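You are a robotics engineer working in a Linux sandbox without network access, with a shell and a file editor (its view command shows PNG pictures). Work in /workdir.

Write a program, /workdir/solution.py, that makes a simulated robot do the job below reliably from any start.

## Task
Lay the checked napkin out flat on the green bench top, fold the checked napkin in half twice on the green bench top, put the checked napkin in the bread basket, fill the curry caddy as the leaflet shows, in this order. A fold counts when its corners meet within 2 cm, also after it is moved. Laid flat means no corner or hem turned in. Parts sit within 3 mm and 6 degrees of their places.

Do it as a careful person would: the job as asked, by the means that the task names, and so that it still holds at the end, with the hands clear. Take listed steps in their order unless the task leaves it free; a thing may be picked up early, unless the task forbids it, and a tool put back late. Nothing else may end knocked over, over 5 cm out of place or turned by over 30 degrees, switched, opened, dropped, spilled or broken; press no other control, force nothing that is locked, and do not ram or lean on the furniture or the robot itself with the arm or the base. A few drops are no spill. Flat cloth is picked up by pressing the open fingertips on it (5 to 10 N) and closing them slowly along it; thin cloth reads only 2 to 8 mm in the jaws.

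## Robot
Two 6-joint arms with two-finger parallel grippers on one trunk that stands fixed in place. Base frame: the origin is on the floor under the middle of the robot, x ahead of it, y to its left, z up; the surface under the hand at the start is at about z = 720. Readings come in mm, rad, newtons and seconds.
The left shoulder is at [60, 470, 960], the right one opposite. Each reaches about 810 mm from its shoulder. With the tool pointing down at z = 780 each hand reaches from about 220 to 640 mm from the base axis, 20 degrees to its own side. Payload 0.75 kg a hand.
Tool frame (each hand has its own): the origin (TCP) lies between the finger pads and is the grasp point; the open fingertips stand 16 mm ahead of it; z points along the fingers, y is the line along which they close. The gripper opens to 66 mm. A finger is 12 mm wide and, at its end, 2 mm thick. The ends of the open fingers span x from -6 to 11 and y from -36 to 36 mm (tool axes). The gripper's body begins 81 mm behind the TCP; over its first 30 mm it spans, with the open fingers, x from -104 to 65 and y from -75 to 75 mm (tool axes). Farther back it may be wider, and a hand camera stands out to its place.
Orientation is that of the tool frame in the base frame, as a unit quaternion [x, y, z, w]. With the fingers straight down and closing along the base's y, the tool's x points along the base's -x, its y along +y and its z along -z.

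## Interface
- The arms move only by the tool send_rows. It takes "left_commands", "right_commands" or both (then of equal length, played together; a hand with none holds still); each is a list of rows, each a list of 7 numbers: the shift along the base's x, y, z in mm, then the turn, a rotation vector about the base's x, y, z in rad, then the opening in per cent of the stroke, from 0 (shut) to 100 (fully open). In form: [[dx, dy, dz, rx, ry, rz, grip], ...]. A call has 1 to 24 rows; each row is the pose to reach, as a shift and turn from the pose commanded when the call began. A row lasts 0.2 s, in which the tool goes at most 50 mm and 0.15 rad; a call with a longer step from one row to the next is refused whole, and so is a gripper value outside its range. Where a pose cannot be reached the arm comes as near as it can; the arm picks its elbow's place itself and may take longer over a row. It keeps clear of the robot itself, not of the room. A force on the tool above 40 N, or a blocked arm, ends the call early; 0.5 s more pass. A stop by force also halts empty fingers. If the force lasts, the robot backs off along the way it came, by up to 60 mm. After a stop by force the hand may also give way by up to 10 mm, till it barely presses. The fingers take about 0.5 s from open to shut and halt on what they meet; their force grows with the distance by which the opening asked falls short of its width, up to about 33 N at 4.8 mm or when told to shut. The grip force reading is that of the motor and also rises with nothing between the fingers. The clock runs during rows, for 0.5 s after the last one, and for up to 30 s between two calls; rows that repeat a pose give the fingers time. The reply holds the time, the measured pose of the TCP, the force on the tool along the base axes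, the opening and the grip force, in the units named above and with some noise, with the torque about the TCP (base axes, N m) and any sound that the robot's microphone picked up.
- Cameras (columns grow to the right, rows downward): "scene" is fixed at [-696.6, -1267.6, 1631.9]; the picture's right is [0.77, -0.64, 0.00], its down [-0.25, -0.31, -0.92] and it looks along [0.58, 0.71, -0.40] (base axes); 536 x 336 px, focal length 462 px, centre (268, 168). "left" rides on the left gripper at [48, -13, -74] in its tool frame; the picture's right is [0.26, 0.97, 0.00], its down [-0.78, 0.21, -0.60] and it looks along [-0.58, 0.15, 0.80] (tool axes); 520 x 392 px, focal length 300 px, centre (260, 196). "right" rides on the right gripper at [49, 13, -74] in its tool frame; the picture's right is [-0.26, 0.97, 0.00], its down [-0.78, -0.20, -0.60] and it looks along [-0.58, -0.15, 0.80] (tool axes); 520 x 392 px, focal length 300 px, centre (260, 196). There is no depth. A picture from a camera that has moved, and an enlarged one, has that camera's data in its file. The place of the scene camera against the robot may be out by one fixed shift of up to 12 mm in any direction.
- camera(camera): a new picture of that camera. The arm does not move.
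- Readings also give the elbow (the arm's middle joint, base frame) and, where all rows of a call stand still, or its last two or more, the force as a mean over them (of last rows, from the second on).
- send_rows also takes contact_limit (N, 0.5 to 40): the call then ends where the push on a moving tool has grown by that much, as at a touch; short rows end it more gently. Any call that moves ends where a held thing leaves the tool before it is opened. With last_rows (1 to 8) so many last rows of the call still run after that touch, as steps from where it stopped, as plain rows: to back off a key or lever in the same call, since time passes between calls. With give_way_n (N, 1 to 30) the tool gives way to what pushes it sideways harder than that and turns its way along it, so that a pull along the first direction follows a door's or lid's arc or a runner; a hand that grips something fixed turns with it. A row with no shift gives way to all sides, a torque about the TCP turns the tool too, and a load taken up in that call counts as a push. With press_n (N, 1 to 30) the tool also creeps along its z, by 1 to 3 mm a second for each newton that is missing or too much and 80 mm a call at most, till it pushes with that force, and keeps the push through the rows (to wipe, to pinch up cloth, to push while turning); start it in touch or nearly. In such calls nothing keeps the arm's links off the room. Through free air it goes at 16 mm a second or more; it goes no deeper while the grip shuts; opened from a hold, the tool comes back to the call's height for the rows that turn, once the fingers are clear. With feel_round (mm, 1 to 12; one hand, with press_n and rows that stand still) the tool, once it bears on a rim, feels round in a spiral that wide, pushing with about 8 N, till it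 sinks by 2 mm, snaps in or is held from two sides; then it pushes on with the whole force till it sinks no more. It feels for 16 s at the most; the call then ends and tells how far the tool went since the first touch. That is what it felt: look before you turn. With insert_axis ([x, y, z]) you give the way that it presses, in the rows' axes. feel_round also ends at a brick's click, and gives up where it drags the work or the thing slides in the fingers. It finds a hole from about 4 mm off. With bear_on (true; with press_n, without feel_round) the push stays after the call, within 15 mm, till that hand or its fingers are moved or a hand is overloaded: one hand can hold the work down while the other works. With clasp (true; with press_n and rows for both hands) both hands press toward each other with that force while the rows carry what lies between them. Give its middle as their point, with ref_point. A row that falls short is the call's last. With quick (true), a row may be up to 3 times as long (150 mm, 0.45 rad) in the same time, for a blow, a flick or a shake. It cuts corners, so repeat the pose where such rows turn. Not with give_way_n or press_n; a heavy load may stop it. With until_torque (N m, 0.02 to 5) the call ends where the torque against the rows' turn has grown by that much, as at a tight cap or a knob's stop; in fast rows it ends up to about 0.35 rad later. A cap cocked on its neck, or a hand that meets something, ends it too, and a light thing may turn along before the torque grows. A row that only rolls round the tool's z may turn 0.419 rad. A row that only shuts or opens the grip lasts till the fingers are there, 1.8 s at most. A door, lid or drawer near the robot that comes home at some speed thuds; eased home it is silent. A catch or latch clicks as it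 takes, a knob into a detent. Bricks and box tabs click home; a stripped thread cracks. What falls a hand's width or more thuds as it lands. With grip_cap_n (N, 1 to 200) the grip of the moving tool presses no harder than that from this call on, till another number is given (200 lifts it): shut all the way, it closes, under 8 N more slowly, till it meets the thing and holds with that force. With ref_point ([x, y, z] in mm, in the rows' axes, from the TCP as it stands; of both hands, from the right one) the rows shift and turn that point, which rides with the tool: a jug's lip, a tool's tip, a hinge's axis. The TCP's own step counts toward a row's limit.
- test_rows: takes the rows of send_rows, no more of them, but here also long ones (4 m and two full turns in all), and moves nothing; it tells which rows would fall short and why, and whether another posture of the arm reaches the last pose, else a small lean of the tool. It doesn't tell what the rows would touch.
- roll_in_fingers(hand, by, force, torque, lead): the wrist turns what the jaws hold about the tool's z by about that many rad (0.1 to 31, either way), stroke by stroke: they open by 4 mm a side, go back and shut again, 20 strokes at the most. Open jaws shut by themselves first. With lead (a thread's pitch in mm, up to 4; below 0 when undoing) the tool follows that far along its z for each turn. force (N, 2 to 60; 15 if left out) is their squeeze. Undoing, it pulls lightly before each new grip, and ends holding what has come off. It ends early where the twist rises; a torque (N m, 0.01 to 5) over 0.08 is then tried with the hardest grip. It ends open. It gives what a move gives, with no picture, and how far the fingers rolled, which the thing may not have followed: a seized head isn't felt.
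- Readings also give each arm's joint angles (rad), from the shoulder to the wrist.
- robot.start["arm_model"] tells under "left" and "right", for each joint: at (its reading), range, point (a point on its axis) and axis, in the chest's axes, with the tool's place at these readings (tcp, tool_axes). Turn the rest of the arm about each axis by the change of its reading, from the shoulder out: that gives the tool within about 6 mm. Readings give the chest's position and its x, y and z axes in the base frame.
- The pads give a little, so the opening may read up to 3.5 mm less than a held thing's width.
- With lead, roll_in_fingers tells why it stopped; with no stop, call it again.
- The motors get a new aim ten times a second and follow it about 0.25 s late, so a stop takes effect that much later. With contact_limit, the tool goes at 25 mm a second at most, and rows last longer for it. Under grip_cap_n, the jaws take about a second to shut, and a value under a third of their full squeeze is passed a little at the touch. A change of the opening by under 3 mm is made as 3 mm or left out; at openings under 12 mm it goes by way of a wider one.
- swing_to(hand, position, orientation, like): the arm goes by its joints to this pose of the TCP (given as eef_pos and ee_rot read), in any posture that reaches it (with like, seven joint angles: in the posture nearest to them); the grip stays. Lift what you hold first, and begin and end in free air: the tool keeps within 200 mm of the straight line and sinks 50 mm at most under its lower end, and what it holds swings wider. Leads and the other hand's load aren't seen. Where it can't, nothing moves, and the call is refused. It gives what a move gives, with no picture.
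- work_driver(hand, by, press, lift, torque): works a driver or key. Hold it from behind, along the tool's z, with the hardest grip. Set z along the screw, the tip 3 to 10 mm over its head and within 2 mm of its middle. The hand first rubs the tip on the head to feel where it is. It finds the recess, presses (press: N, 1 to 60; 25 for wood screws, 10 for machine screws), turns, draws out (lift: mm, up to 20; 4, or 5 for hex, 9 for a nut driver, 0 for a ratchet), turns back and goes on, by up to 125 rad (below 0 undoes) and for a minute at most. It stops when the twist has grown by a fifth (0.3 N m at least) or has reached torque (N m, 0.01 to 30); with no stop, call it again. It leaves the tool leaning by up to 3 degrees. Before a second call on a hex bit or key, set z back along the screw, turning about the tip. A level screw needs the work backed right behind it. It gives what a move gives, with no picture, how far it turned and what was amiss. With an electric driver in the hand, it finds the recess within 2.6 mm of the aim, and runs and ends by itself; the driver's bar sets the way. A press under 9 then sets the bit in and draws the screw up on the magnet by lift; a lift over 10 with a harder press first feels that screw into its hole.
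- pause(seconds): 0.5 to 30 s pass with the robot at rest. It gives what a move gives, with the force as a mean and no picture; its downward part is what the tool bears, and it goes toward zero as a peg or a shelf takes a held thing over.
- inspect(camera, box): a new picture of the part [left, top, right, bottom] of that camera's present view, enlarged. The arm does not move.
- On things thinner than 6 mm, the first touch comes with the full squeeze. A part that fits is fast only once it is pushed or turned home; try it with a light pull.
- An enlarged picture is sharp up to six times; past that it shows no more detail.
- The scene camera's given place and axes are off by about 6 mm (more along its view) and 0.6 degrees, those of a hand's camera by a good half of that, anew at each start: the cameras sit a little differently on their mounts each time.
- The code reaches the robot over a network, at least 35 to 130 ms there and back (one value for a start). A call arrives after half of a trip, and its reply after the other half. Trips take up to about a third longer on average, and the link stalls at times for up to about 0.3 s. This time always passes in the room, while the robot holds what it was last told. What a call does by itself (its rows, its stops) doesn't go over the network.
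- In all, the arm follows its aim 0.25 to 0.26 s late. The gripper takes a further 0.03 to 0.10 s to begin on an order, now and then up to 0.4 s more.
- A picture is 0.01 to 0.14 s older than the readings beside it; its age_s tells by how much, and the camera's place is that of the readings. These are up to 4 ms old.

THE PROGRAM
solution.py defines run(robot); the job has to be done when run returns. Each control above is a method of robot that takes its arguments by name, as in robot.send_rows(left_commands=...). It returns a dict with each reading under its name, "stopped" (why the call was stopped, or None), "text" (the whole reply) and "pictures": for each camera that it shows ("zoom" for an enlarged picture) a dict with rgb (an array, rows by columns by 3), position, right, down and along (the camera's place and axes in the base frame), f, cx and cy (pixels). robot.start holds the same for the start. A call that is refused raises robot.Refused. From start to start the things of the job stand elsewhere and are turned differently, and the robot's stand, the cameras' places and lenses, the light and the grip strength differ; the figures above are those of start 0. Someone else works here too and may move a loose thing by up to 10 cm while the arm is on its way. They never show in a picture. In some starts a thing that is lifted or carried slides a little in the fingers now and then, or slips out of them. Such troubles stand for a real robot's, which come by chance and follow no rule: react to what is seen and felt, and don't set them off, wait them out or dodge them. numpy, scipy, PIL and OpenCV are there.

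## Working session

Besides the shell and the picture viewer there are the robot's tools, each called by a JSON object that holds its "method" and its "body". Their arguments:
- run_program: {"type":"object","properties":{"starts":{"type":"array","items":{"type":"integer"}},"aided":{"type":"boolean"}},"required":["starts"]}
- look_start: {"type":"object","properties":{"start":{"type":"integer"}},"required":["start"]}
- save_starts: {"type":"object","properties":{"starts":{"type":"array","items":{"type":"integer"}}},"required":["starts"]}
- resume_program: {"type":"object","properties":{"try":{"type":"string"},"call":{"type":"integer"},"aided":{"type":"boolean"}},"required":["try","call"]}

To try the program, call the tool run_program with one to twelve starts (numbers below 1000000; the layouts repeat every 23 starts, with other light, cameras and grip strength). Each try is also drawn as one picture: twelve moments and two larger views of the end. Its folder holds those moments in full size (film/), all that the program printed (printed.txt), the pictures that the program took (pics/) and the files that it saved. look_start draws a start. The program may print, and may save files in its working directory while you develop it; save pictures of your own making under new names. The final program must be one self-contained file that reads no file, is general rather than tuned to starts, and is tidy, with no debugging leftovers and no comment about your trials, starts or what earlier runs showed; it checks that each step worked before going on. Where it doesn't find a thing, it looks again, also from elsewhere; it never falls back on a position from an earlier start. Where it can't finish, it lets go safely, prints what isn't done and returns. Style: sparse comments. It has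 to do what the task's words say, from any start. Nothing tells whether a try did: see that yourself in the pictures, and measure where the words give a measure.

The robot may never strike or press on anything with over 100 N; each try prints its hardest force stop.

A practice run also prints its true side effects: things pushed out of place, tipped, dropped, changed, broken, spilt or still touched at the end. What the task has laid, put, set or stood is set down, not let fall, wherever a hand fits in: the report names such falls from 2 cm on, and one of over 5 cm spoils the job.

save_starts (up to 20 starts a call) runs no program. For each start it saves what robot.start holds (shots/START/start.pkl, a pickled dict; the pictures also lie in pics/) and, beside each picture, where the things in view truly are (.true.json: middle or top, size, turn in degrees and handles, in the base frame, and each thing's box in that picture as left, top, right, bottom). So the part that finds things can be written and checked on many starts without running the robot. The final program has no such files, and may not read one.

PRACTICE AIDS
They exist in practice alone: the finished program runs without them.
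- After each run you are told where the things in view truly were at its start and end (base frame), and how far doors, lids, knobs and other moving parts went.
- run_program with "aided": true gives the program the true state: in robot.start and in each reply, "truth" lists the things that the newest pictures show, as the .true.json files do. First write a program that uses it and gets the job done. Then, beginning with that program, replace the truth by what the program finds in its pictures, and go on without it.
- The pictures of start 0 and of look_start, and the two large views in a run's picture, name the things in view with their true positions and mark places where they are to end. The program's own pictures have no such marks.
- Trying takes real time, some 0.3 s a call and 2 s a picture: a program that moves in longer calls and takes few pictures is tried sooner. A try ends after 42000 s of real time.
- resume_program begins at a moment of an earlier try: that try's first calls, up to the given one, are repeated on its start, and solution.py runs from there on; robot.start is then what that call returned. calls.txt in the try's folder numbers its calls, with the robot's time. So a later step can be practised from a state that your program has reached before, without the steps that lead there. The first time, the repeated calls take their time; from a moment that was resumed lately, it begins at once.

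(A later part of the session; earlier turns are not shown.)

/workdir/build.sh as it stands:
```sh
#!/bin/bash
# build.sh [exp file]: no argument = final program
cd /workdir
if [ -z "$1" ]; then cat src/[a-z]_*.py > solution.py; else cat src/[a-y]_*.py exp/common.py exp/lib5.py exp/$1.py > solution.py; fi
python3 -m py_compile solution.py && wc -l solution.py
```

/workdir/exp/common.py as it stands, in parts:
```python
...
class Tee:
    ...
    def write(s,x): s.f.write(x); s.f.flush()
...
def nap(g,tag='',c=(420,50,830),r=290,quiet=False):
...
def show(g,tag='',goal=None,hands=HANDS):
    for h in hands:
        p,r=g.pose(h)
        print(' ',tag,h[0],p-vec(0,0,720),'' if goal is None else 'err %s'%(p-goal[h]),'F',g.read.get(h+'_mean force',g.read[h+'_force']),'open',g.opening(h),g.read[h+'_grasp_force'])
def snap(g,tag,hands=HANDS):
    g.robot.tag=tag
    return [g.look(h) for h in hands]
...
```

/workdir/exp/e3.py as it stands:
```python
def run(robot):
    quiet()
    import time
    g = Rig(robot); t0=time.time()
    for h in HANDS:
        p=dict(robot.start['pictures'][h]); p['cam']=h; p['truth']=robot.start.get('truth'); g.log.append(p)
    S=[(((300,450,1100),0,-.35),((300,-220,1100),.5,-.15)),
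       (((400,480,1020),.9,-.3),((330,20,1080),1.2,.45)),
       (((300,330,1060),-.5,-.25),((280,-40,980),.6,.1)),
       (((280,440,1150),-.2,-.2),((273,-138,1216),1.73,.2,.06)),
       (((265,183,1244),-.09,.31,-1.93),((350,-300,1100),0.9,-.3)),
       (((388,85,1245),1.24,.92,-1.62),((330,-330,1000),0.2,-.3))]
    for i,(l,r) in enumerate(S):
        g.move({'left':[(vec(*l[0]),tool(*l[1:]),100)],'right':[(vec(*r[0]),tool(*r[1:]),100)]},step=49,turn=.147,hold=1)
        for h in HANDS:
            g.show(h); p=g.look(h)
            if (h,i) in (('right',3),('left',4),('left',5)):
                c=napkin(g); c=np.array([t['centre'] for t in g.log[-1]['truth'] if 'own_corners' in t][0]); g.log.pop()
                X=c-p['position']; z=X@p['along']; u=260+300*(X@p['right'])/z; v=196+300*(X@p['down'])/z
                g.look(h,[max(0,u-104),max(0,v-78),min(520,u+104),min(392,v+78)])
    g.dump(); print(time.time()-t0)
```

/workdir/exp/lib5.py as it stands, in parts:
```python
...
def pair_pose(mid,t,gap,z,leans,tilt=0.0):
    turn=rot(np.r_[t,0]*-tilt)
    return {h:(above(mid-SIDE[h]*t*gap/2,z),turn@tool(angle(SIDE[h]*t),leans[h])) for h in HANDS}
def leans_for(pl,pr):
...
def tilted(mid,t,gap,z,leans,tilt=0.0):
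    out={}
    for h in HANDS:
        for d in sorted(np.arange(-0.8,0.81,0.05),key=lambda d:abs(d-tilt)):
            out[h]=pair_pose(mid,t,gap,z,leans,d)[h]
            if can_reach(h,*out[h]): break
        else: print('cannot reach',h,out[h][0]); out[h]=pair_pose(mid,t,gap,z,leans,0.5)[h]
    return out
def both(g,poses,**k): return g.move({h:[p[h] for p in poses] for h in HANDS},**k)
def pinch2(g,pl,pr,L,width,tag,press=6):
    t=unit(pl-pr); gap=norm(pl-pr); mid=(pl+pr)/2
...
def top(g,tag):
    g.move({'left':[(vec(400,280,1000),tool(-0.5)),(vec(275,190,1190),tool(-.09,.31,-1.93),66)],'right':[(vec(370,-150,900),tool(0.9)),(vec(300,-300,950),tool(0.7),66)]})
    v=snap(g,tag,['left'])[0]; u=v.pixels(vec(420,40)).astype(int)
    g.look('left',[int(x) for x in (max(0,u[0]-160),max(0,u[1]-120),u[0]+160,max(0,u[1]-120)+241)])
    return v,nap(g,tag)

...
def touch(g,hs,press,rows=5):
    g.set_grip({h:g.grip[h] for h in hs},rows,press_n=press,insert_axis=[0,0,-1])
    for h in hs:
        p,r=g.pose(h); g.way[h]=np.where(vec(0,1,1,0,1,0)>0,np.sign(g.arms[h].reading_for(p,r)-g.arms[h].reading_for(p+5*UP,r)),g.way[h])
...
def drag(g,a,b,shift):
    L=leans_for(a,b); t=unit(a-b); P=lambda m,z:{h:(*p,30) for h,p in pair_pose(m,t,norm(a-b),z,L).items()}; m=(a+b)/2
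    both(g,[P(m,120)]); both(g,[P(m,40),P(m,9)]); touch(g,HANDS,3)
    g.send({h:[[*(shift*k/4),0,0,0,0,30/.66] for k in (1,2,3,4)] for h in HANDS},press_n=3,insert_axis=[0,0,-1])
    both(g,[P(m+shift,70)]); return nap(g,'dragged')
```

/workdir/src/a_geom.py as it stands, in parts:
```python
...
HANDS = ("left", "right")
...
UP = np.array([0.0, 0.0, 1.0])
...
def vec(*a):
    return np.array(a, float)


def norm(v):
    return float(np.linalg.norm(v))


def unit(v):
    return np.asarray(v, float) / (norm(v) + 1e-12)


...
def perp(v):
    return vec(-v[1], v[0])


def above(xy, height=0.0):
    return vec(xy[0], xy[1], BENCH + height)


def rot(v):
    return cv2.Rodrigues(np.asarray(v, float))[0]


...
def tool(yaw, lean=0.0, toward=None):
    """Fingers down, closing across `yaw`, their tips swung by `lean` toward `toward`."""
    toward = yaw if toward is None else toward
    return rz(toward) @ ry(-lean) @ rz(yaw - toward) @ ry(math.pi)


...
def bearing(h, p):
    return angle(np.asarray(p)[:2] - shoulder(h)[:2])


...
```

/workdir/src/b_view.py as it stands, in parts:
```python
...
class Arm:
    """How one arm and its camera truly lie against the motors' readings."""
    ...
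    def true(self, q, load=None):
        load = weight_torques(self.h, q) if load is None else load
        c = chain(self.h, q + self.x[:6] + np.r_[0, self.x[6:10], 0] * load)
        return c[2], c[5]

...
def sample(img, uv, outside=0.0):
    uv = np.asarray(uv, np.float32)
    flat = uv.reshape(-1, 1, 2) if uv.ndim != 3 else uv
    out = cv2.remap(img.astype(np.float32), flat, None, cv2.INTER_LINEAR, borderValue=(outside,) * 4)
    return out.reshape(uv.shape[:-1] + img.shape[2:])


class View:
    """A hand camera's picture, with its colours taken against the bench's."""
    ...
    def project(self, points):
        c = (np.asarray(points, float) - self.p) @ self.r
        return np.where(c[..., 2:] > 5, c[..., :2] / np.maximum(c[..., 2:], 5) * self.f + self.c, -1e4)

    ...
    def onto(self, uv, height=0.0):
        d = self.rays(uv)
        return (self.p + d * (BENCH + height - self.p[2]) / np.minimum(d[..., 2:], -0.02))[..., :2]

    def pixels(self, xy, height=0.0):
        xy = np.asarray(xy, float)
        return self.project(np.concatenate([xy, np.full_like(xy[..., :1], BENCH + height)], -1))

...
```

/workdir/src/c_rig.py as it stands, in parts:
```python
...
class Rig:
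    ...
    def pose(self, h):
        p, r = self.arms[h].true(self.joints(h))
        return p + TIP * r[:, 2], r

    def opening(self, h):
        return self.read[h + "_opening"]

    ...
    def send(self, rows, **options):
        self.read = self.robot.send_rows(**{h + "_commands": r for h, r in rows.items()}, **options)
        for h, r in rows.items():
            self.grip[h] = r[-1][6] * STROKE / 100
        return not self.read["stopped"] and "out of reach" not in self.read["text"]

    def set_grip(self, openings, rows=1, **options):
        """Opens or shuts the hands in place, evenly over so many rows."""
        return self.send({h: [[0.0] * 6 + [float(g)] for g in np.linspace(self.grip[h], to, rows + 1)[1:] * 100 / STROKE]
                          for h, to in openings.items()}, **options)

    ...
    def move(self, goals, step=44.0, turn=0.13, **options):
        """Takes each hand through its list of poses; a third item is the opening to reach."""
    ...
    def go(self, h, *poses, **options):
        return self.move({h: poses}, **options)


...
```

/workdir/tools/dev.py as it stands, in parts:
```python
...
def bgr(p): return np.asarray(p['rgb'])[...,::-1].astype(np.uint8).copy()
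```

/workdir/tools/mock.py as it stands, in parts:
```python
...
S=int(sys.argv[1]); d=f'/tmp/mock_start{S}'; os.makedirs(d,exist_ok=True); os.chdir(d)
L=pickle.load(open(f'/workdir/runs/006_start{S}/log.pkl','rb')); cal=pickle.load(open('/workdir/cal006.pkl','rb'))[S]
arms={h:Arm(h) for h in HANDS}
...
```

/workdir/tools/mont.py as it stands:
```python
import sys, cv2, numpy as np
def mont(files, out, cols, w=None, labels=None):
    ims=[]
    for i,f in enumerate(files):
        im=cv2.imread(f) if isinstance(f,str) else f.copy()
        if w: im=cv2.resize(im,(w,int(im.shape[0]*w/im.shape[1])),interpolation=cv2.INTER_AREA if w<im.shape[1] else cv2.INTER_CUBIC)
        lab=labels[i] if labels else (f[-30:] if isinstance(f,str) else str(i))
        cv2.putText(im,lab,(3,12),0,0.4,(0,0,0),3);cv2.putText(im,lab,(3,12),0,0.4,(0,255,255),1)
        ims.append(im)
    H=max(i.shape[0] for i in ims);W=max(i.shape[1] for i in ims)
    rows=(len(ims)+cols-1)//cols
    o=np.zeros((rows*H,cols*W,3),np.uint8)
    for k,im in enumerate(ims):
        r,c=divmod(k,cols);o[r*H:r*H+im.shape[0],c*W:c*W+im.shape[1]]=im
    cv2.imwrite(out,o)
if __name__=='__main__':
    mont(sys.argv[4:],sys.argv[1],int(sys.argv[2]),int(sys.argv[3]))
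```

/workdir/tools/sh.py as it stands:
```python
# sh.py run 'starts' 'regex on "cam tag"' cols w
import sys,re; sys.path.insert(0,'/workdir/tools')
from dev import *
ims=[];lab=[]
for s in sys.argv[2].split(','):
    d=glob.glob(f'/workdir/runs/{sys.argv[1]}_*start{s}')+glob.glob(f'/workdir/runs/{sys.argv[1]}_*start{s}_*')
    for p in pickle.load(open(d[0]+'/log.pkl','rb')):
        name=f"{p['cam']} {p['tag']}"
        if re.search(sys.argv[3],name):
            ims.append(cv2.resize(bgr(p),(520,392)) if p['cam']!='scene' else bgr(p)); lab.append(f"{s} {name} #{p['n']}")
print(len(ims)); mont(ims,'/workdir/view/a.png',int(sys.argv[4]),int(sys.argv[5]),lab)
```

View /workdir/view/a.png

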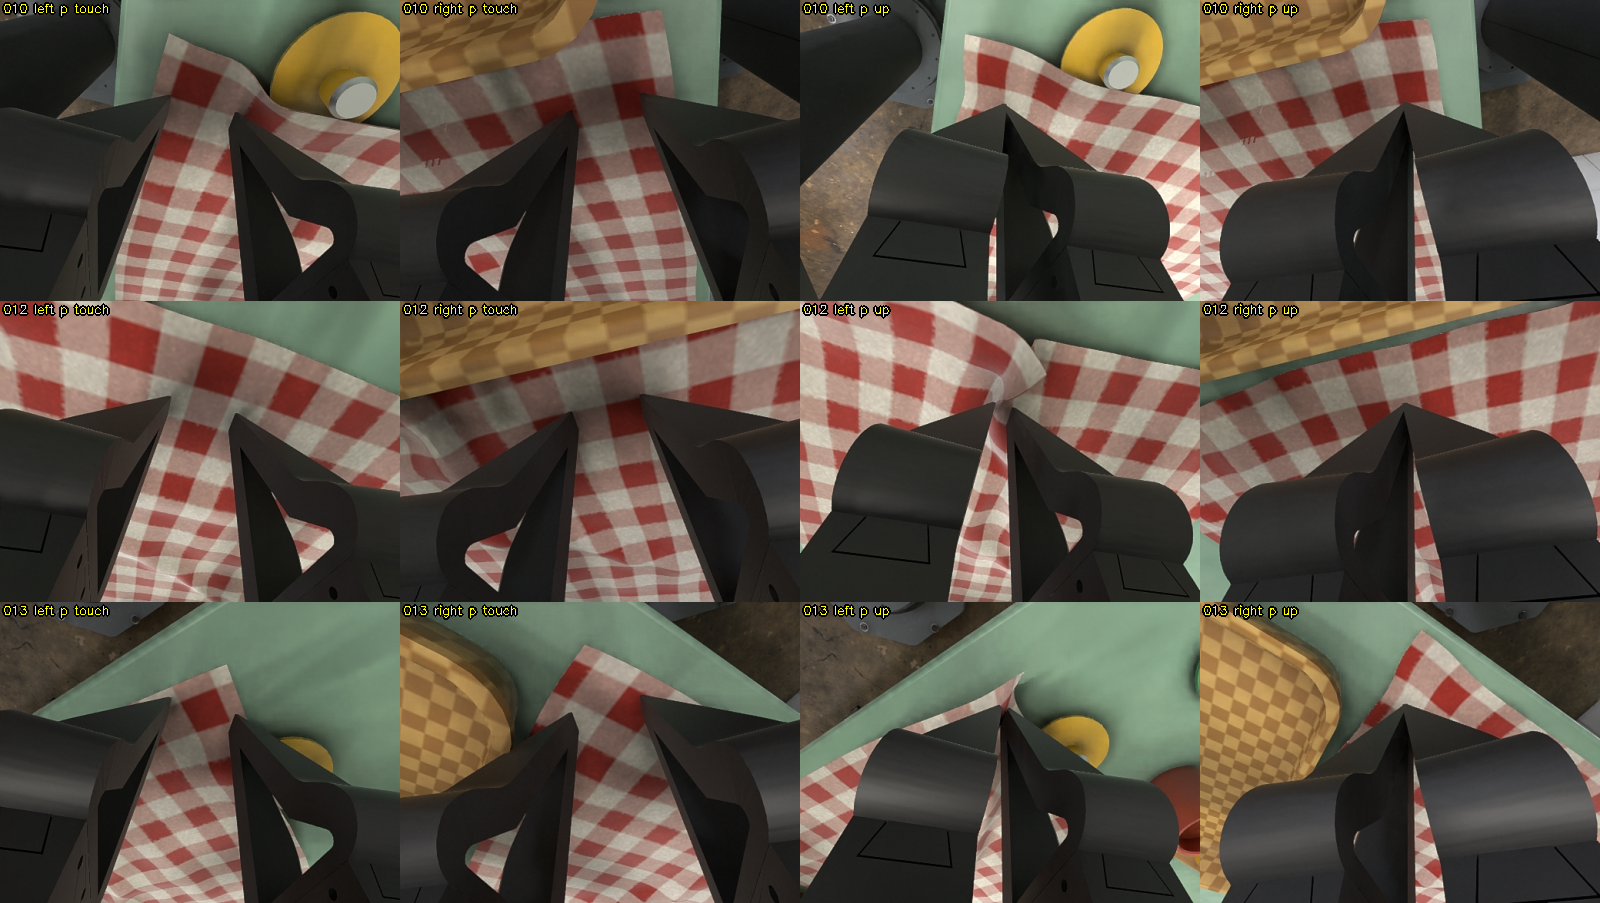

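```bash
cd /workdir && tail -22 runs/010_start8/calls.txt | cut -c1-150; ls runs/010_start8; cat tools/dev.py
```

```text
27 44.5 s send_rows
28 45.8 s send_rows
29 45.9 s camera
30 46.1 s camera
31 50.0 s send_rows
32 52.1 s send_rows
33 54.0 s send_rows
34 55.2 s send_rows
35 56.9 s send_rows
36 58.4 s send_rows
37 59.5 s send_rows
38 59.7 s camera
39 59.9 s inspect
40 61.5 s send_rows
41 63.1 s send_rows
42 64.8 s send_rows
43 64.9 s camera
44 65.1 s camera
45 68.6 s send_rows
46 70.4 s send_rows
47 70.6 s camera
48 70.7 s camera
calls.txt
film
film.png
log.pkl
log.txt
pics
printed.txt
solution.py
import sys,pickle,glob,os,time,json
sys.path.insert(0,'/workdir/tools')
from mont import mont
for _f in sorted(glob.glob('/workdir/src/[a-y]_*.py')): exec(compile(open(_f).read(),_f,'exec'))
np.set_printoptions(precision=2,suppress=True,linewidth=200)
def truth_parts(truth):
    o={}
    for t in truth:
        n=t['name'].split()
        if n[-1] in('pot','lid'): o[n[-1],n[0]]=np.array(t['centre'][:2])
        if t['name']=='bread basket': o['basket']=np.r_[t['centre'][:2],math.radians(t['yaw'])]
        if n[-1]=='caddy':
            for k,c in enumerate(COLOURS): o['ring',c]=np.array(t['centre'][:2])+(k-1)*72*heading(math.radians(t['yaw']))
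    return o
def bgr(p): return np.asarray(p['rgb'])[...,::-1].astype(np.uint8).copy()
```

```bash
cd /workdir && python3 - <<'E'
s=open('exp/common.py').read()
s=s.replace("    return g\nSCENE","    for h in HANDS: g.grip[h]=g.opening(h) if g.opening(h)>10 else 0\n    return g\nSCENE")
open('exp/common.py','w').write(s)
E
cat >> exp/lib5.py <<'E'
def pinch4(g,spots,width,tag,press=7,lift=35,pics=False):
    hs=list(spots)
    g.move({h:[(above(xy,100),r,width),(above(xy,50),r)] for h,(xy,r) in spots.items()})
    g.move({h:[(above(xy,22),r),(above(xy,9),r),(above(xy,5),r)] for h,(xy,r) in spots.items()})
    touch(g,hs,press,6); show(g,tag+' touch',{h:above(spots[h][0]) for h in hs},hs)
    if pics: snap(g,tag+' touch',hs)
    R=[[0.]*6+[x/.66] for x in np.linspace(width,14,5)[1:]]+[[0.]*7]
    g.send({h:R for h in hs},press_n=press,insert_axis=[0,0,-1]); g.grip.update({h:0 for h in hs})
    g.move({h:[(above(xy,lift),r,0)] for h,(xy,r) in spots.items()},step=20)
    show(g,tag+' up',None,hs); snap(g,tag+' up',hs)
    return all(g.opening(h)>0.8 for h in hs)
def side(g,tag,h='right',r=110): return nap(g,tag,c=g.pose(h)[0],r=r)
E
cat > exp/e7.py <<'E'
def body(g):
    V=0; Y=vec(0,1); X=vec(1,0)
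    C=nap(g,'start')[:,:2]
    near=sorted(sorted(C,key=lambda c:c[0])[:2],key=lambda c:-c[1]); far=sorted(sorted(C,key=lambda c:c[0])[2:],key=lambda c:-c[1])
    t=unit(near[0]-near[1]); n=-perp(t); d,w,sd=29,36,32
    a,b=near[0]-t*sd+n*d,near[1]+t*sd+n*d; L=leans_for(a,b); gap=norm(a-b); m=(a+b)/2
    if not pinch4(g,{h:(p[0][:2],p[1]) for h,p in pair_pose(m,t,gap,0,L).items()},w,'p',pics=True): return
    e=(far[0]+far[1])/2-n*(d+6)
    both(g,[tilted(m+(e-m)*k,t,gap,z,L) for k,z in ((.25,85),(.5,120),(.75,85),(.95,30),(1,14))],step=22); side(g,'held')
    snap(g,'down'); g.set_grip({h:20 for h in HANDS}); snap(g,'open20'); side(g,'open20')
    g.set_grip({h:66 for h in HANDS}); snap(g,'open66'); side(g,'open66')
    both(g,[tilted(e,t,gap,90,L)],step=20); snap(g,'released'); side(g,'released')
    top(g,'fold1')
E
./build.sh e7 && FLAT=1 python3 tools/mock.py 8 && tail -3 /tmp/mock_start8/log.txt
```

```text
824 solution.py
NAP released call 26 t=15 [[280, 200, 1], [280, -100, 1], [580, -100, 1], [580, 200, 1]] 0.28 64.0 sides [300. 300. 300. 300.]
   call 27 t=19.0 ['']
NAP fold1 call 30 t=19 [[280, 200, 1], [280, -100, 1], [580, -100, 1], [580, 200, 1]] 0.28 64.0 sides [300. 300. 300. 300.]MOCK near limit right [ 537.4 -107.8  760.1] [ 0.7  1.2  0.6 -0.   1.3 -0.9]
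mock time 19.0
```

{"method": "resume_program", "body": {"try": "010_start8", "call": 37, "aided": true}}

```text
start 8: the program ran to its end; ended at 70 s after 11 calls; force stops 0; side effects: roti napkin is still touched; picture: runs/014_start8/film.png
truly, at the start (base frame, mm): checked napkin middle [462.0, 57.0, 739.0], its own corners [[354.0, 78.0, 721.0], [396.0, -33.0, 725.0], [544.0, -14.0, 721.0], [531.0, 199.0, 721.0]], 28% lying open; green bench top top [590.0, 63.0, 720.0], turned -90.0 degrees; roti basket top [385.0, -232.0, 724.0], turned -89.0 degrees; curry caddy middle [571.0, 323.0, 732.0], turned 23.0 degrees; yellow dhal pot middle [394.0, 492.0, 741.0], turned 61.0 degrees; red curry pot middle [409.0, 266.0, 741.0], turned -93.0 degrees; red pot lid middle [306.0, 451.0, 732.0], turned 118.0 degrees; green chutney pot middle [590.0, 476.0, 741.0], turned -163.0 degrees; green pot lid middle [320.0, 309.0, 732.0], turned 76.0 degrees; bread basket middle [385.0, -232.0, 737.0], turned -89.0 degrees
truly, at the end (base frame, mm): checked napkin middle [405.0, 31.0, 724.0], its own corners [[567.0, -135.0, 727.0], [278.0, -125.0, 729.0], [240.0, 200.0, 721.0], [559.0, 189.0, 740.0]], 92% lying open; green bench top top [590.0, 63.0, 720.0], turned -90.0 degrees; roti basket top [385.0, -242.0, 724.0], turned -92.0 degrees; curry caddy middle [571.0, 323.0, 732.0], turned 23.0 degrees; yellow dhal pot middle [394.0, 492.0, 741.0], turned 61.0 degrees; yellow pot lid middle [327.0, 208.0, 732.0], turned -109.0 degrees; red curry pot middle [409.0, 266.0, 741.0], turned -93.0 degrees; red pot lid middle [306.0, 451.0, 732.0], turned 118.0 degrees; green chutney pot middle [590.0, 476.0, 741.0], turned -163.0 degrees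; green pot lid middle [320.0, 309.0, 732.0], turned 76.0 degrees; bread basket middle [385.0, -242.0, 737.0], turned -92.0 degrees
```

```bash
cd /workdir && cut -c1-170 runs/014_start8/log.txt; python3 tools/sh.py 014 8 '.' 5 320
```

```text
NAP start call 2 t=60 [[572, -135, 6], [261, -122, 1], [259, 207, 1], [577, 185, 19]] 0.95 19.0 sides [311. 329. 319. 320.]
  p touch l [287.5 173.9   4.8] err [-0.7 -1.2  4.8] F [-2.12, 3.82, 8.22] open 36.3 0.0
  p touch r [294.3 -90.3   2.5] err [ 4.4 -0.4  2.5] F [-2.43, -3.27, 8.92] open 35.8 0.3
  p up l [285.3 181.6  28.4]  F [0.3, -1.9, -2.6] open 0.0 26.2
  p up r [287.7 -95.4  25.1]  F [2.6, 3.7, -4.4] open 1.8 33.0
6
```

View /workdir/view/a.png

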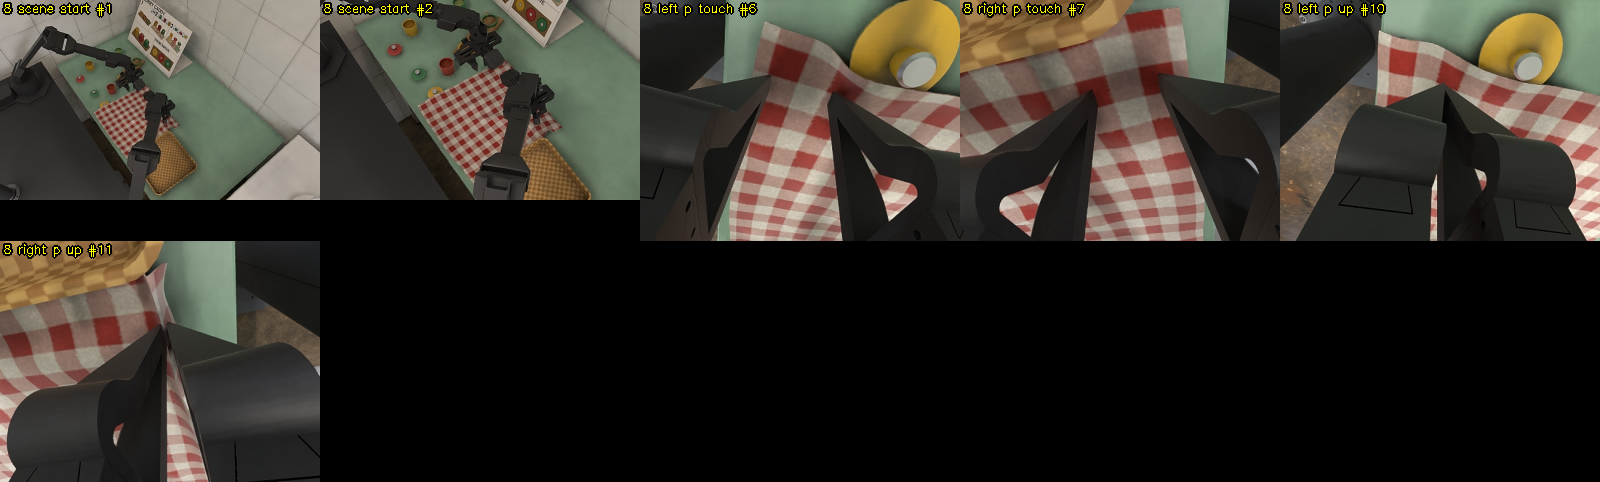

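```bash
cd /workdir && python3 - <<'E'
import sys; sys.path.insert(0,'tools')
from dev import *
for s in (0,2,3,5,8,9,11):
    L=pickle.load(open(f'runs/009_start{s}/log.pkl','rb'))
    print(s,[(p['tag'],int(p['f'])) for p in L if p['cam']=='left' and p['f']>301])
ims=[];lab=[]
for s,tag in ((8,'fold1'),(2,'state1'),(3,'state1'),(11,'state1'),(9,'state1'),(11,'state2')):
    L=pickle.load(open(f'runs/009_start{s}/log.pkl','rb'))
    for p in L:
        if p['cam']=='left' and p['f']>301 and p['tag']==tag: ims.append(bgr(p)); lab.append(f'{s} {tag}'); print(ims[-1].shape)
mont(ims,'view/a.png',3,520,lab)
E
```

```text
0 [('state0', 520), ('state1', 520), ('state2', 520), ('state3', 520)]
2 [('state0', 520), ('state1', 520), ('state2', 520), ('state3', 520)]
3 [('state0', 520), ('state1', 520), ('state2', 520), ('state3', 520)]
5 [('state0', 520), ('state1', 520), ('state2', 520), ('state3', 520)]
8 [('state0', 520), ('state1', 520), ('fold1', 520), ('fold2', 520)]
9 [('state0', 520), ('state1', 520), ('state2', 520), ('state3', 520)]
11 [('state0', 520), ('state1', 520), ('state2', 520), ('state3', 520)]
(392, 520, 3)
(392, 520, 3)
(392, 520, 3)
(392, 520, 3)
(392, 520, 3)
(392, 520, 3)
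```

View /workdir/view/a.png

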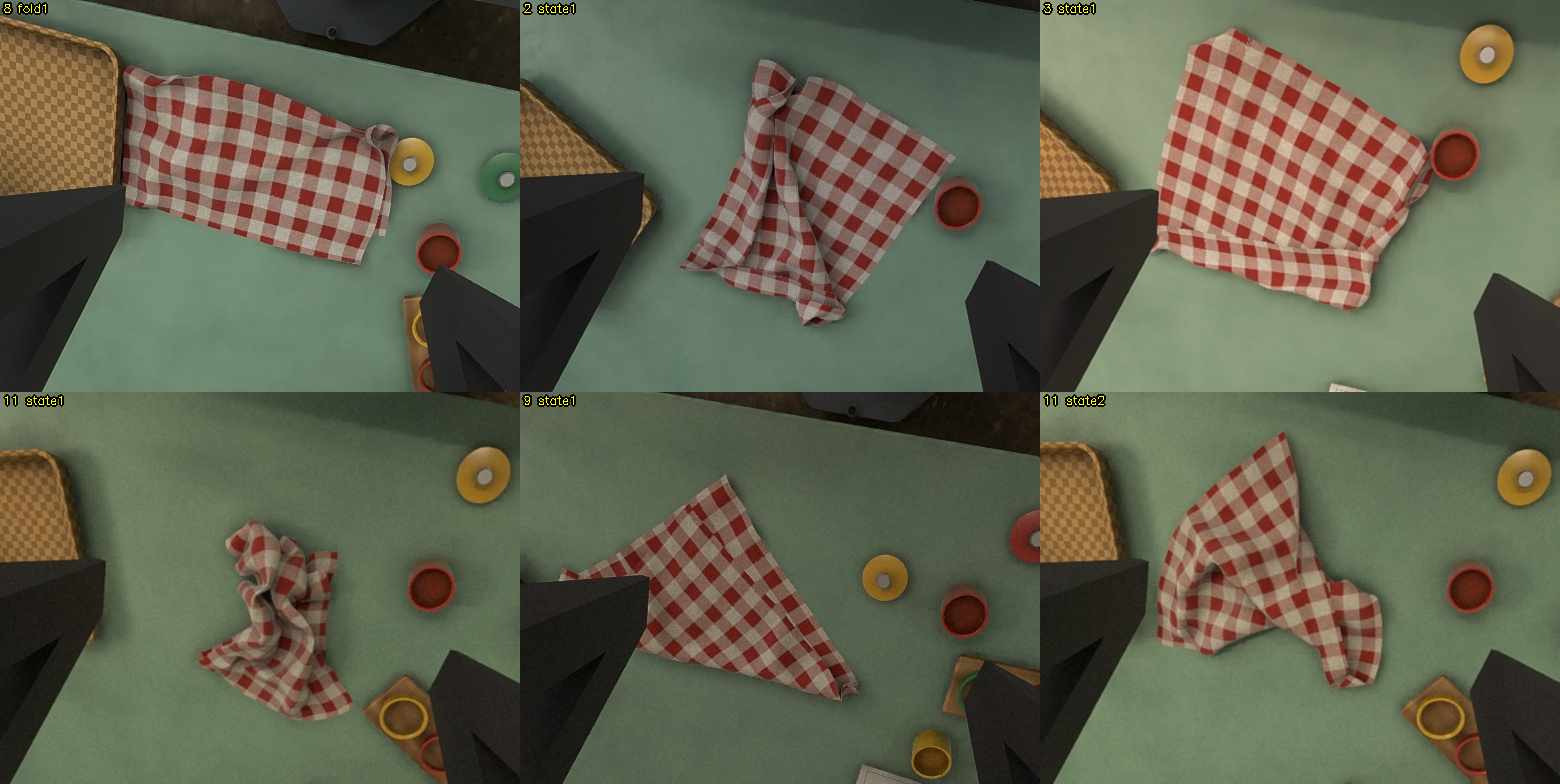

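```bash
cd /workdir && cat >> exp/lib5.py <<'E'
def carry(g,h,a,b,z,open_=34,yaw=None):
    r=tool(bearing(h,a) if yaw is None else yaw)
    g.go(h,(above(a,90),r,open_),(above(a,40),r)); g.go(h,(above(a,z+8),r),(above(a,z),r),(above(a,z),r))
    g.set_grip({h:0}); show(g,'grip',{h:above(a,z)},[h])
    g.go(h,(above(a,90),r),(above(b,90),r),(above(b,z+25),r)); g.go(h,(above(b,z+8),r),(above(b,z),r),(above(b,z),r))
    g.set_grip({h:open_}); g.go(h,(above(b,100),r))
def nearfar(C):
    o=sorted(C[:,:2],key=lambda c:c[0]); return sorted(o[:2],key=lambda c:-c[1]),sorted(o[2:],key=lambda c:-c[1])
def spots_of(a,b,L): return {h:(p[0][:2],p[1]) for h,p in pair_pose((a+b)/2,unit(a-b),norm(a-b),0,L).items()}
def away(g,hs,d=45,up=60): g.move({h:[(g.pose(h)[0]-g.pose(h)[1][:,2]*d,g.pose(h)[1]),(g.pose(h)[0]-g.pose(h)[1][:,2]*d+UP*up,g.pose(h)[1])] for h in hs},step=25)
E
cat > exp/e8.py <<'E'
def body(g):
    Y=vec(0,1); X=vec(1,0)
    carry(g,'left',vec(327,208),vec(400,380),12)
    drag(g,vec(420,130),vec(420,-70),vec(0,30))
    print('BASE call',g.robot.n)
    C=nap(g,'start'); near,far=nearfar(C); m=C[:,:2].mean(0)
    t=unit(near[0]-near[1]+far[0]-far[1]); n=-perp(t); gap=230; w=60
    a,b=m+t*gap/2,m-t*gap/2; L=leans_for(a,b)
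    ok=pinch4(g,spots_of(a,b,L),w,'p'); nap(g,'up')
    if not ok: return
    c=vec(0,45)
    both(g,[tilted(m,t,gap,100,L),tilted(m+n*20,t,gap,165,L),tilted(c+X*450,Y,gap,160,L)],step=22); nap(g,'hang'); snap(g,'hang')
    both(g,[tilted(c+X*430,Y,gap,130,L,-.2),tilted(c+X*370,Y,gap,65,L,-.4),tilted(c+X*310,Y,gap,16,L,-.5)],step=20); side(g,'held',r=180)
    snap(g,'down'); g.set_grip({h:20 for h in HANDS}); away(g,HANDS); snap(g,'released')
    top(g,'fold1'); print('BASE call',g.robot.n)
E
grep -n "def pair_pose" -A3 exp/lib5.py; ./build.sh e8 && FLAT=1 python3 tools/mock.py 8 && tail -3 /tmp/mock_start8/log.txt; python3 - <<'E'
import sys; sys.path.insert(0,'/workdir/tools')
from dev import *
print((rot(np.r_[vec(0,1),0]*-0.5)@tool(0))[:,2])
E
```

```text
9:def pair_pose(mid,t,gap,z,leans,tilt=0.0):
10-    turn=rot(np.r_[t,0]*-tilt)
11-    return {h:(above(mid-SIDE[h]*t*gap/2,z),turn@tool(angle(SIDE[h]*t),leans[h])) for h in HANDS}
12-def leans_for(pl,pr):
836 solution.py
   call 35 t=34.0 ['']
NAP fold1 call 38 t=34 [[280, 200, 1], [280, -100, 1], [580, -100, 1], [580, 200, 1]] 0.28 64.0 sides [300. 300. 300. 300.]
BASE call 38
[ 0.48  0.   -0.88]mock time 34.0
```

```bash
cd /workdir && sed -i 's/L,-\.2)/L,.2)/; s/L,-\.4)/L,.4)/; s/L,-\.5)/L,.5)/' exp/e8.py && ./build.sh e8 && FLAT=1 python3 tools/mock.py 8
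```

```text
836 solution.pymock time 34.4
```

{"method": "resume_program", "body": {"try": "010_start8", "call": 37, "aided": true}}

```text
start 8: the program ran to its end; ended at 110 s after 39 calls; force stops 0; side effects: none; picture: runs/015_start8/film.png
truly, at the start (base frame, mm): checked napkin middle [462.0, 57.0, 739.0], its own corners [[354.0, 78.0, 721.0], [396.0, -33.0, 725.0], [544.0, -14.0, 721.0], [531.0, 199.0, 721.0]], 28% lying open; green bench top top [590.0, 63.0, 720.0], turned -90.0 degrees; roti basket top [385.0, -232.0, 724.0], turned -89.0 degrees; curry caddy middle [571.0, 323.0, 732.0], turned 23.0 degrees; yellow dhal pot middle [394.0, 492.0, 741.0], turned 61.0 degrees; red curry pot middle [409.0, 266.0, 741.0], turned -93.0 degrees; red pot lid middle [306.0, 451.0, 732.0], turned 118.0 degrees; green chutney pot middle [590.0, 476.0, 741.0], turned -163.0 degrees; green pot lid middle [320.0, 309.0, 732.0], turned 76.0 degrees; bread basket middle [385.0, -232.0, 737.0], turned -89.0 degrees
truly, at the end (base frame, mm): checked napkin middle [352.0, 60.0, 727.0], its own corners [[439.0, -118.0, 726.0], [400.0, -58.0, 721.0], [308.0, 213.0, 721.0], [442.0, 157.0, 730.0]], 47% lying open; green bench top top [590.0, 63.0, 720.0], turned -90.0 degrees; roti basket top [385.0, -242.0, 724.0], turned -92.0 degrees; curry caddy middle [571.0, 323.0, 732.0], turned 23.0 degrees; yellow dhal pot middle [394.0, 492.0, 741.0], turned 61.0 degrees; yellow pot lid middle [404.0, 383.0, 732.0], turned -110.0 degrees; red curry pot middle [403.0, 251.0, 741.0], turned -91.0 degrees; red pot lid middle [306.0, 451.0, 732.0], turned 118.0 degrees; green chutney pot middle [590.0, 476.0, 741.0], turned -163.0 degrees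; green pot lid middle [320.0, 309.0, 732.0], turned 76.0 degrees; bread basket middle [385.0, -242.0, 737.0], turned -92.0 degrees
```

```bash
cd /workdir && cut -c1-170 runs/015_start8/log.txt; python3 tools/sh.py 015 8 'up|hang|held|down|released|fold1' 5 320
```

```text
  grip l [327.2 207.2  15.1] err [ 0.2 -0.8  3.1] F [-1.52, 1.74, 11.8] open 14.1 33.1
NAP dragged call 14 t=79 [[481, -22, 6], [216, 143, -7], [344, 400, 1], [530, 256, 25]] 0.68 46.0 sides [312. 287. 236. 283.]
BASE call 14
NAP start call 15 t=79 [[481, -22, 6], [216, 143, -7], [344, 400, 1], [530, 256, 25]] 0.68 46.0 sides [312. 287. 236. 283.]
  p touch l [426.2 299.1   5.9] err [-2.7 -4.4  5.9] F [-4.7, 1.14, 8.04] open 59.2 0.0
  p touch r [363.2  84.    6.6] err [ 6.6 -1.1  6.6] F [-3.71, -5.78, 7.37] open 59.5 0.1
  p up l [424.8 307.2  27.9]  F [1.4, -2.0, -2.8] open 2.5 33.5
  p up r [350.   76.7  15.1]  F [3.6, 6.9, -3.2] open 2.1 33.2
NAP up call 23 t=94 [[444, -15, 6], [229, 125, 1], [391, 403, 15], [525, 255, 25]] 0.63 60.0 sides [257. 322. 200. 283.]
NAP hang call 25 t=99 [[491, -114, 36], [441, -64, 31], [404, 240, 126], [480, 164, 40]] 0.16 189.0 sides [ 71. 321. 138. 278.]
NAP held call 29 t=102 [[435, -120, 5], [399, -58, 1], [306, 203, 1], [444, 155, 9]] 0.4 54.0 sides [ 72. 277. 146. 275.]
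   call 33 t=105.0 ["left hand out of reach, approached as far as the arm can: row 2 (row 2: the arm would meet the robot's body; short by 18.0 mm and 0.0 rad)"]
NAP fold1 call 39 t=109 [[439, -118, 6], [400, -58, 1], [308, 213, 1], [442, 157, 10]] 0.47 32.0 sides [ 72. 286. 146. 275.]
BASE call 39
14
```

View /workdir/view/a.png

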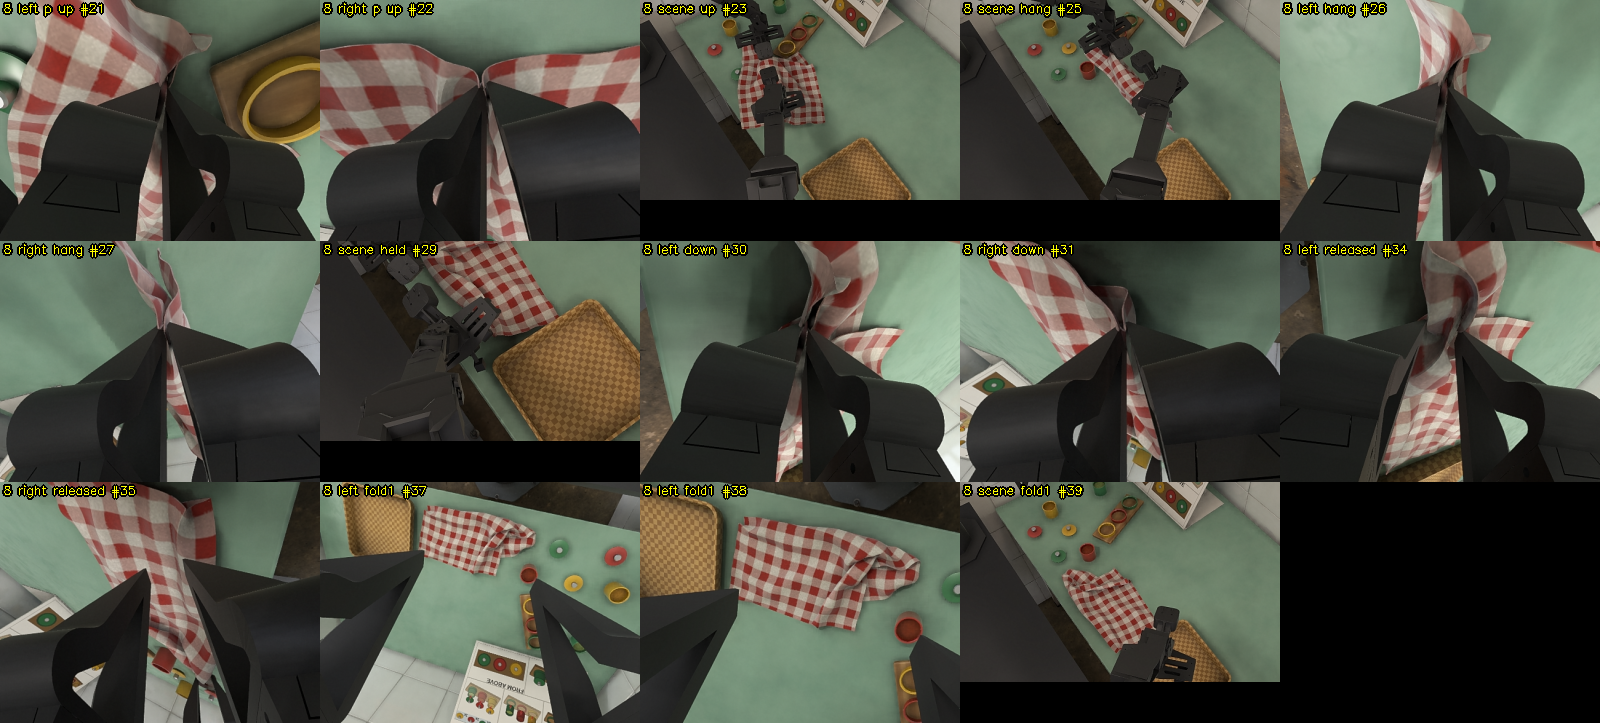

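```bash
cd /workdir && cat exp/e3.py exp/e2.py | cut -c1-220; python3 - <<'E'
import sys; sys.path.insert(0,'tools')
from dev import *
j=json.load(open(glob.glob('shots/3/pics/*scene*.true.json')[0]))
j=j if isinstance(j,list) else j.get('things',j)
print([t for t in j if 'napkin' in t['name']][:1])
cal=pickle.load(open('cal006.pkl','rb'))
ims=[];lab=[]
for s in range(12):
    L=pickle.load(open(f'runs/006_start{s}/log.pkl','rb')); arms={h:Arm(h) for h in HANDS}
    for h in HANDS: arms[h].x=cal[s][h]
    T=[t for p in L for t in p['truth'] or [] if 'own_corners' in t][0]; C=np.array(T['own_corners'],float); c=C[:,:2].mean(0)
    best=None
    G=np.dstack(np.meshgrid(np.arange(-150,150,.75),np.arange(-150,150,.75)))
    xy=np.dstack([c[0]-G[...,1],c[1]-G[...,0]])
    for p in L:
        if p['cam']=='scene': continue
        v=View(arms[p['cam']],p); uv=v.pixels(xy[::10,::10],10); fr=sample(v.free,uv)[8:-8,8:-8].mean()
        sc=fr**4*v.f/norm(v.p-above(c))*((v.p[2]-720)/norm(v.p-above(c)))**3
        if best is None or sc>best[0]: best=sc,v,p
    _,v,p=best; im=sample(bgr(p),v.pixels(xy,6)).astype(np.uint8)
    for i,k in enumerate(C):
        q=v.onto(v.project(k),6); u=(int((c[1]-q[1]+150)/.75),int((c[0]-q[0]+150)/.75)); cv2.circle(im,u,4,(255,255,0),1); cv2.putText(im,f'{i}:{k[2]-720:.0f}',(u[0]+5,u[1]),0,.4,(255,255,0))
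    ims.append(im); lab.append(str(s))
mont(ims,'view/a.png',4,400,lab)
E
```

```text
def run(robot):
    quiet()
    import time
    g = Rig(robot); t0=time.time()
    for h in HANDS:
        p=dict(robot.start['pictures'][h]); p['cam']=h; p['truth']=robot.start.get('truth'); g.log.append(p)
    S=[(((300,450,1100),0,-.35),((300,-220,1100),.5,-.15)),
       (((400,480,1020),.9,-.3),((330,20,1080),1.2,.45)),
       (((300,330,1060),-.5,-.25),((280,-40,980),.6,.1)),
       (((280,440,1150),-.2,-.2),((273,-138,1216),1.73,.2,.06)),
       (((265,183,1244),-.09,.31,-1.93),((350,-300,1100),0.9,-.3)),
       (((388,85,1245),1.24,.92,-1.62),((330,-330,1000),0.2,-.3))]
    for i,(l,r) in enumerate(S):
        g.move({'left':[(vec(*l[0]),tool(*l[1:]),100)],'right':[(vec(*r[0]),tool(*r[1:]),100)]},step=49,turn=.147,hold=1)
        for h in HANDS:
            g.show(h); p=g.look(h)
            if (h,i) in (('right',3),('left',4),('left',5)):
                c=napkin(g); c=np.array([t['centre'] for t in g.log[-1]['truth'] if 'own_corners' in t][0]); g.log.pop()
                X=c-p['position']; z=X@p['along']; u=260+300*(X@p['right'])/z; v=196+300*(X@p['down'])/z
                g.look(h,[max(0,u-104),max(0,v-78),min(520,u+104),min(392,v+78)])
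    g.dump(); print(time.time()-t0)
def run(robot):
    quiet()
    g = Rig(robot)
    C=scene_zoom(g); mid=C.mean(0)
    T={'right':C[2],'left':C[3]}; R={}
    for h in HANDS:
        t=T[h].copy(); t[:2]+=15*unit(mid[:2]-t[:2]); t[2]=720; T[h]=t
        R[h]=lean_for(h,[t,t+100*UP],bearing(h,t))
    g.move({h:[(T[h]+100*UP-16*R[h][:,2],R[h],60)] for h in HANDS},hold=1)
    for h in HANDS: g.look(h)
    g.move({h:[(T[h]-30*R[h][:,2],R[h],60)] for h in HANDS},hold=1)
    for h in HANDS: g.show(h); g.look(h)
    r=g.take(robot.send_rows(left_commands=[[0]*6+[60]]*8,right_commands=[[0]*6+[60]]*8,press_n=6)); print(r['text'])
    for h in HANDS: g.show(h); g.look(h)
    rows=[[0]*6+[x] for x in np.linspace(55,0,8)]+[[0]*7]
    r=g.take(robot.send_rows(left_commands=rows,right_commands=rows,press_n=6)); print(r['text'])
    for h in HANDS: g.show(h); g.look(h); g.cmd[h]=g.pose(h); g.grip[h]=0
    g.move({h:[(g.cmd[h][0]+60*UP,None,0)] for h in HANDS},step=20,hold=1)
    for h in HANDS: g.show(h); g.look(h)
    scene_zoom(g)
    P={'left':vec(430,170,1090),'right':vec(430,-90,1090)}
    for h in HANDS: R[h]=lean_for(h,[P[h]],bearing(h,P[h]))
    g.move({h:[(P[h]-16*R[h][:,2],R[h],0)] for h in HANDS},step=35,hold=3)
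    for h in HANDS: g.show(h); g.look(h)
    scene_zoom(g)
    g.dump()
[{'name': 'checked napkin', 'centre': [385.0, 3.0, 742.0], 'corners': [[495.0, -57.0, 721.0], [427.0, 92.0, 721.0], [296.0, 25.0, 723.0], [326.0, -91.0, 721.0]], 'top_z': 800.0, 'own_corners': [[296.0, 25.0, 723.0], [348.0, -69.0, 721.0], [495.0, -57.0, 721.0], [352.0, 89.0, 721.0]], 'lies_open': 0.22, 'box': [244, 184, 306, 234]}]
```

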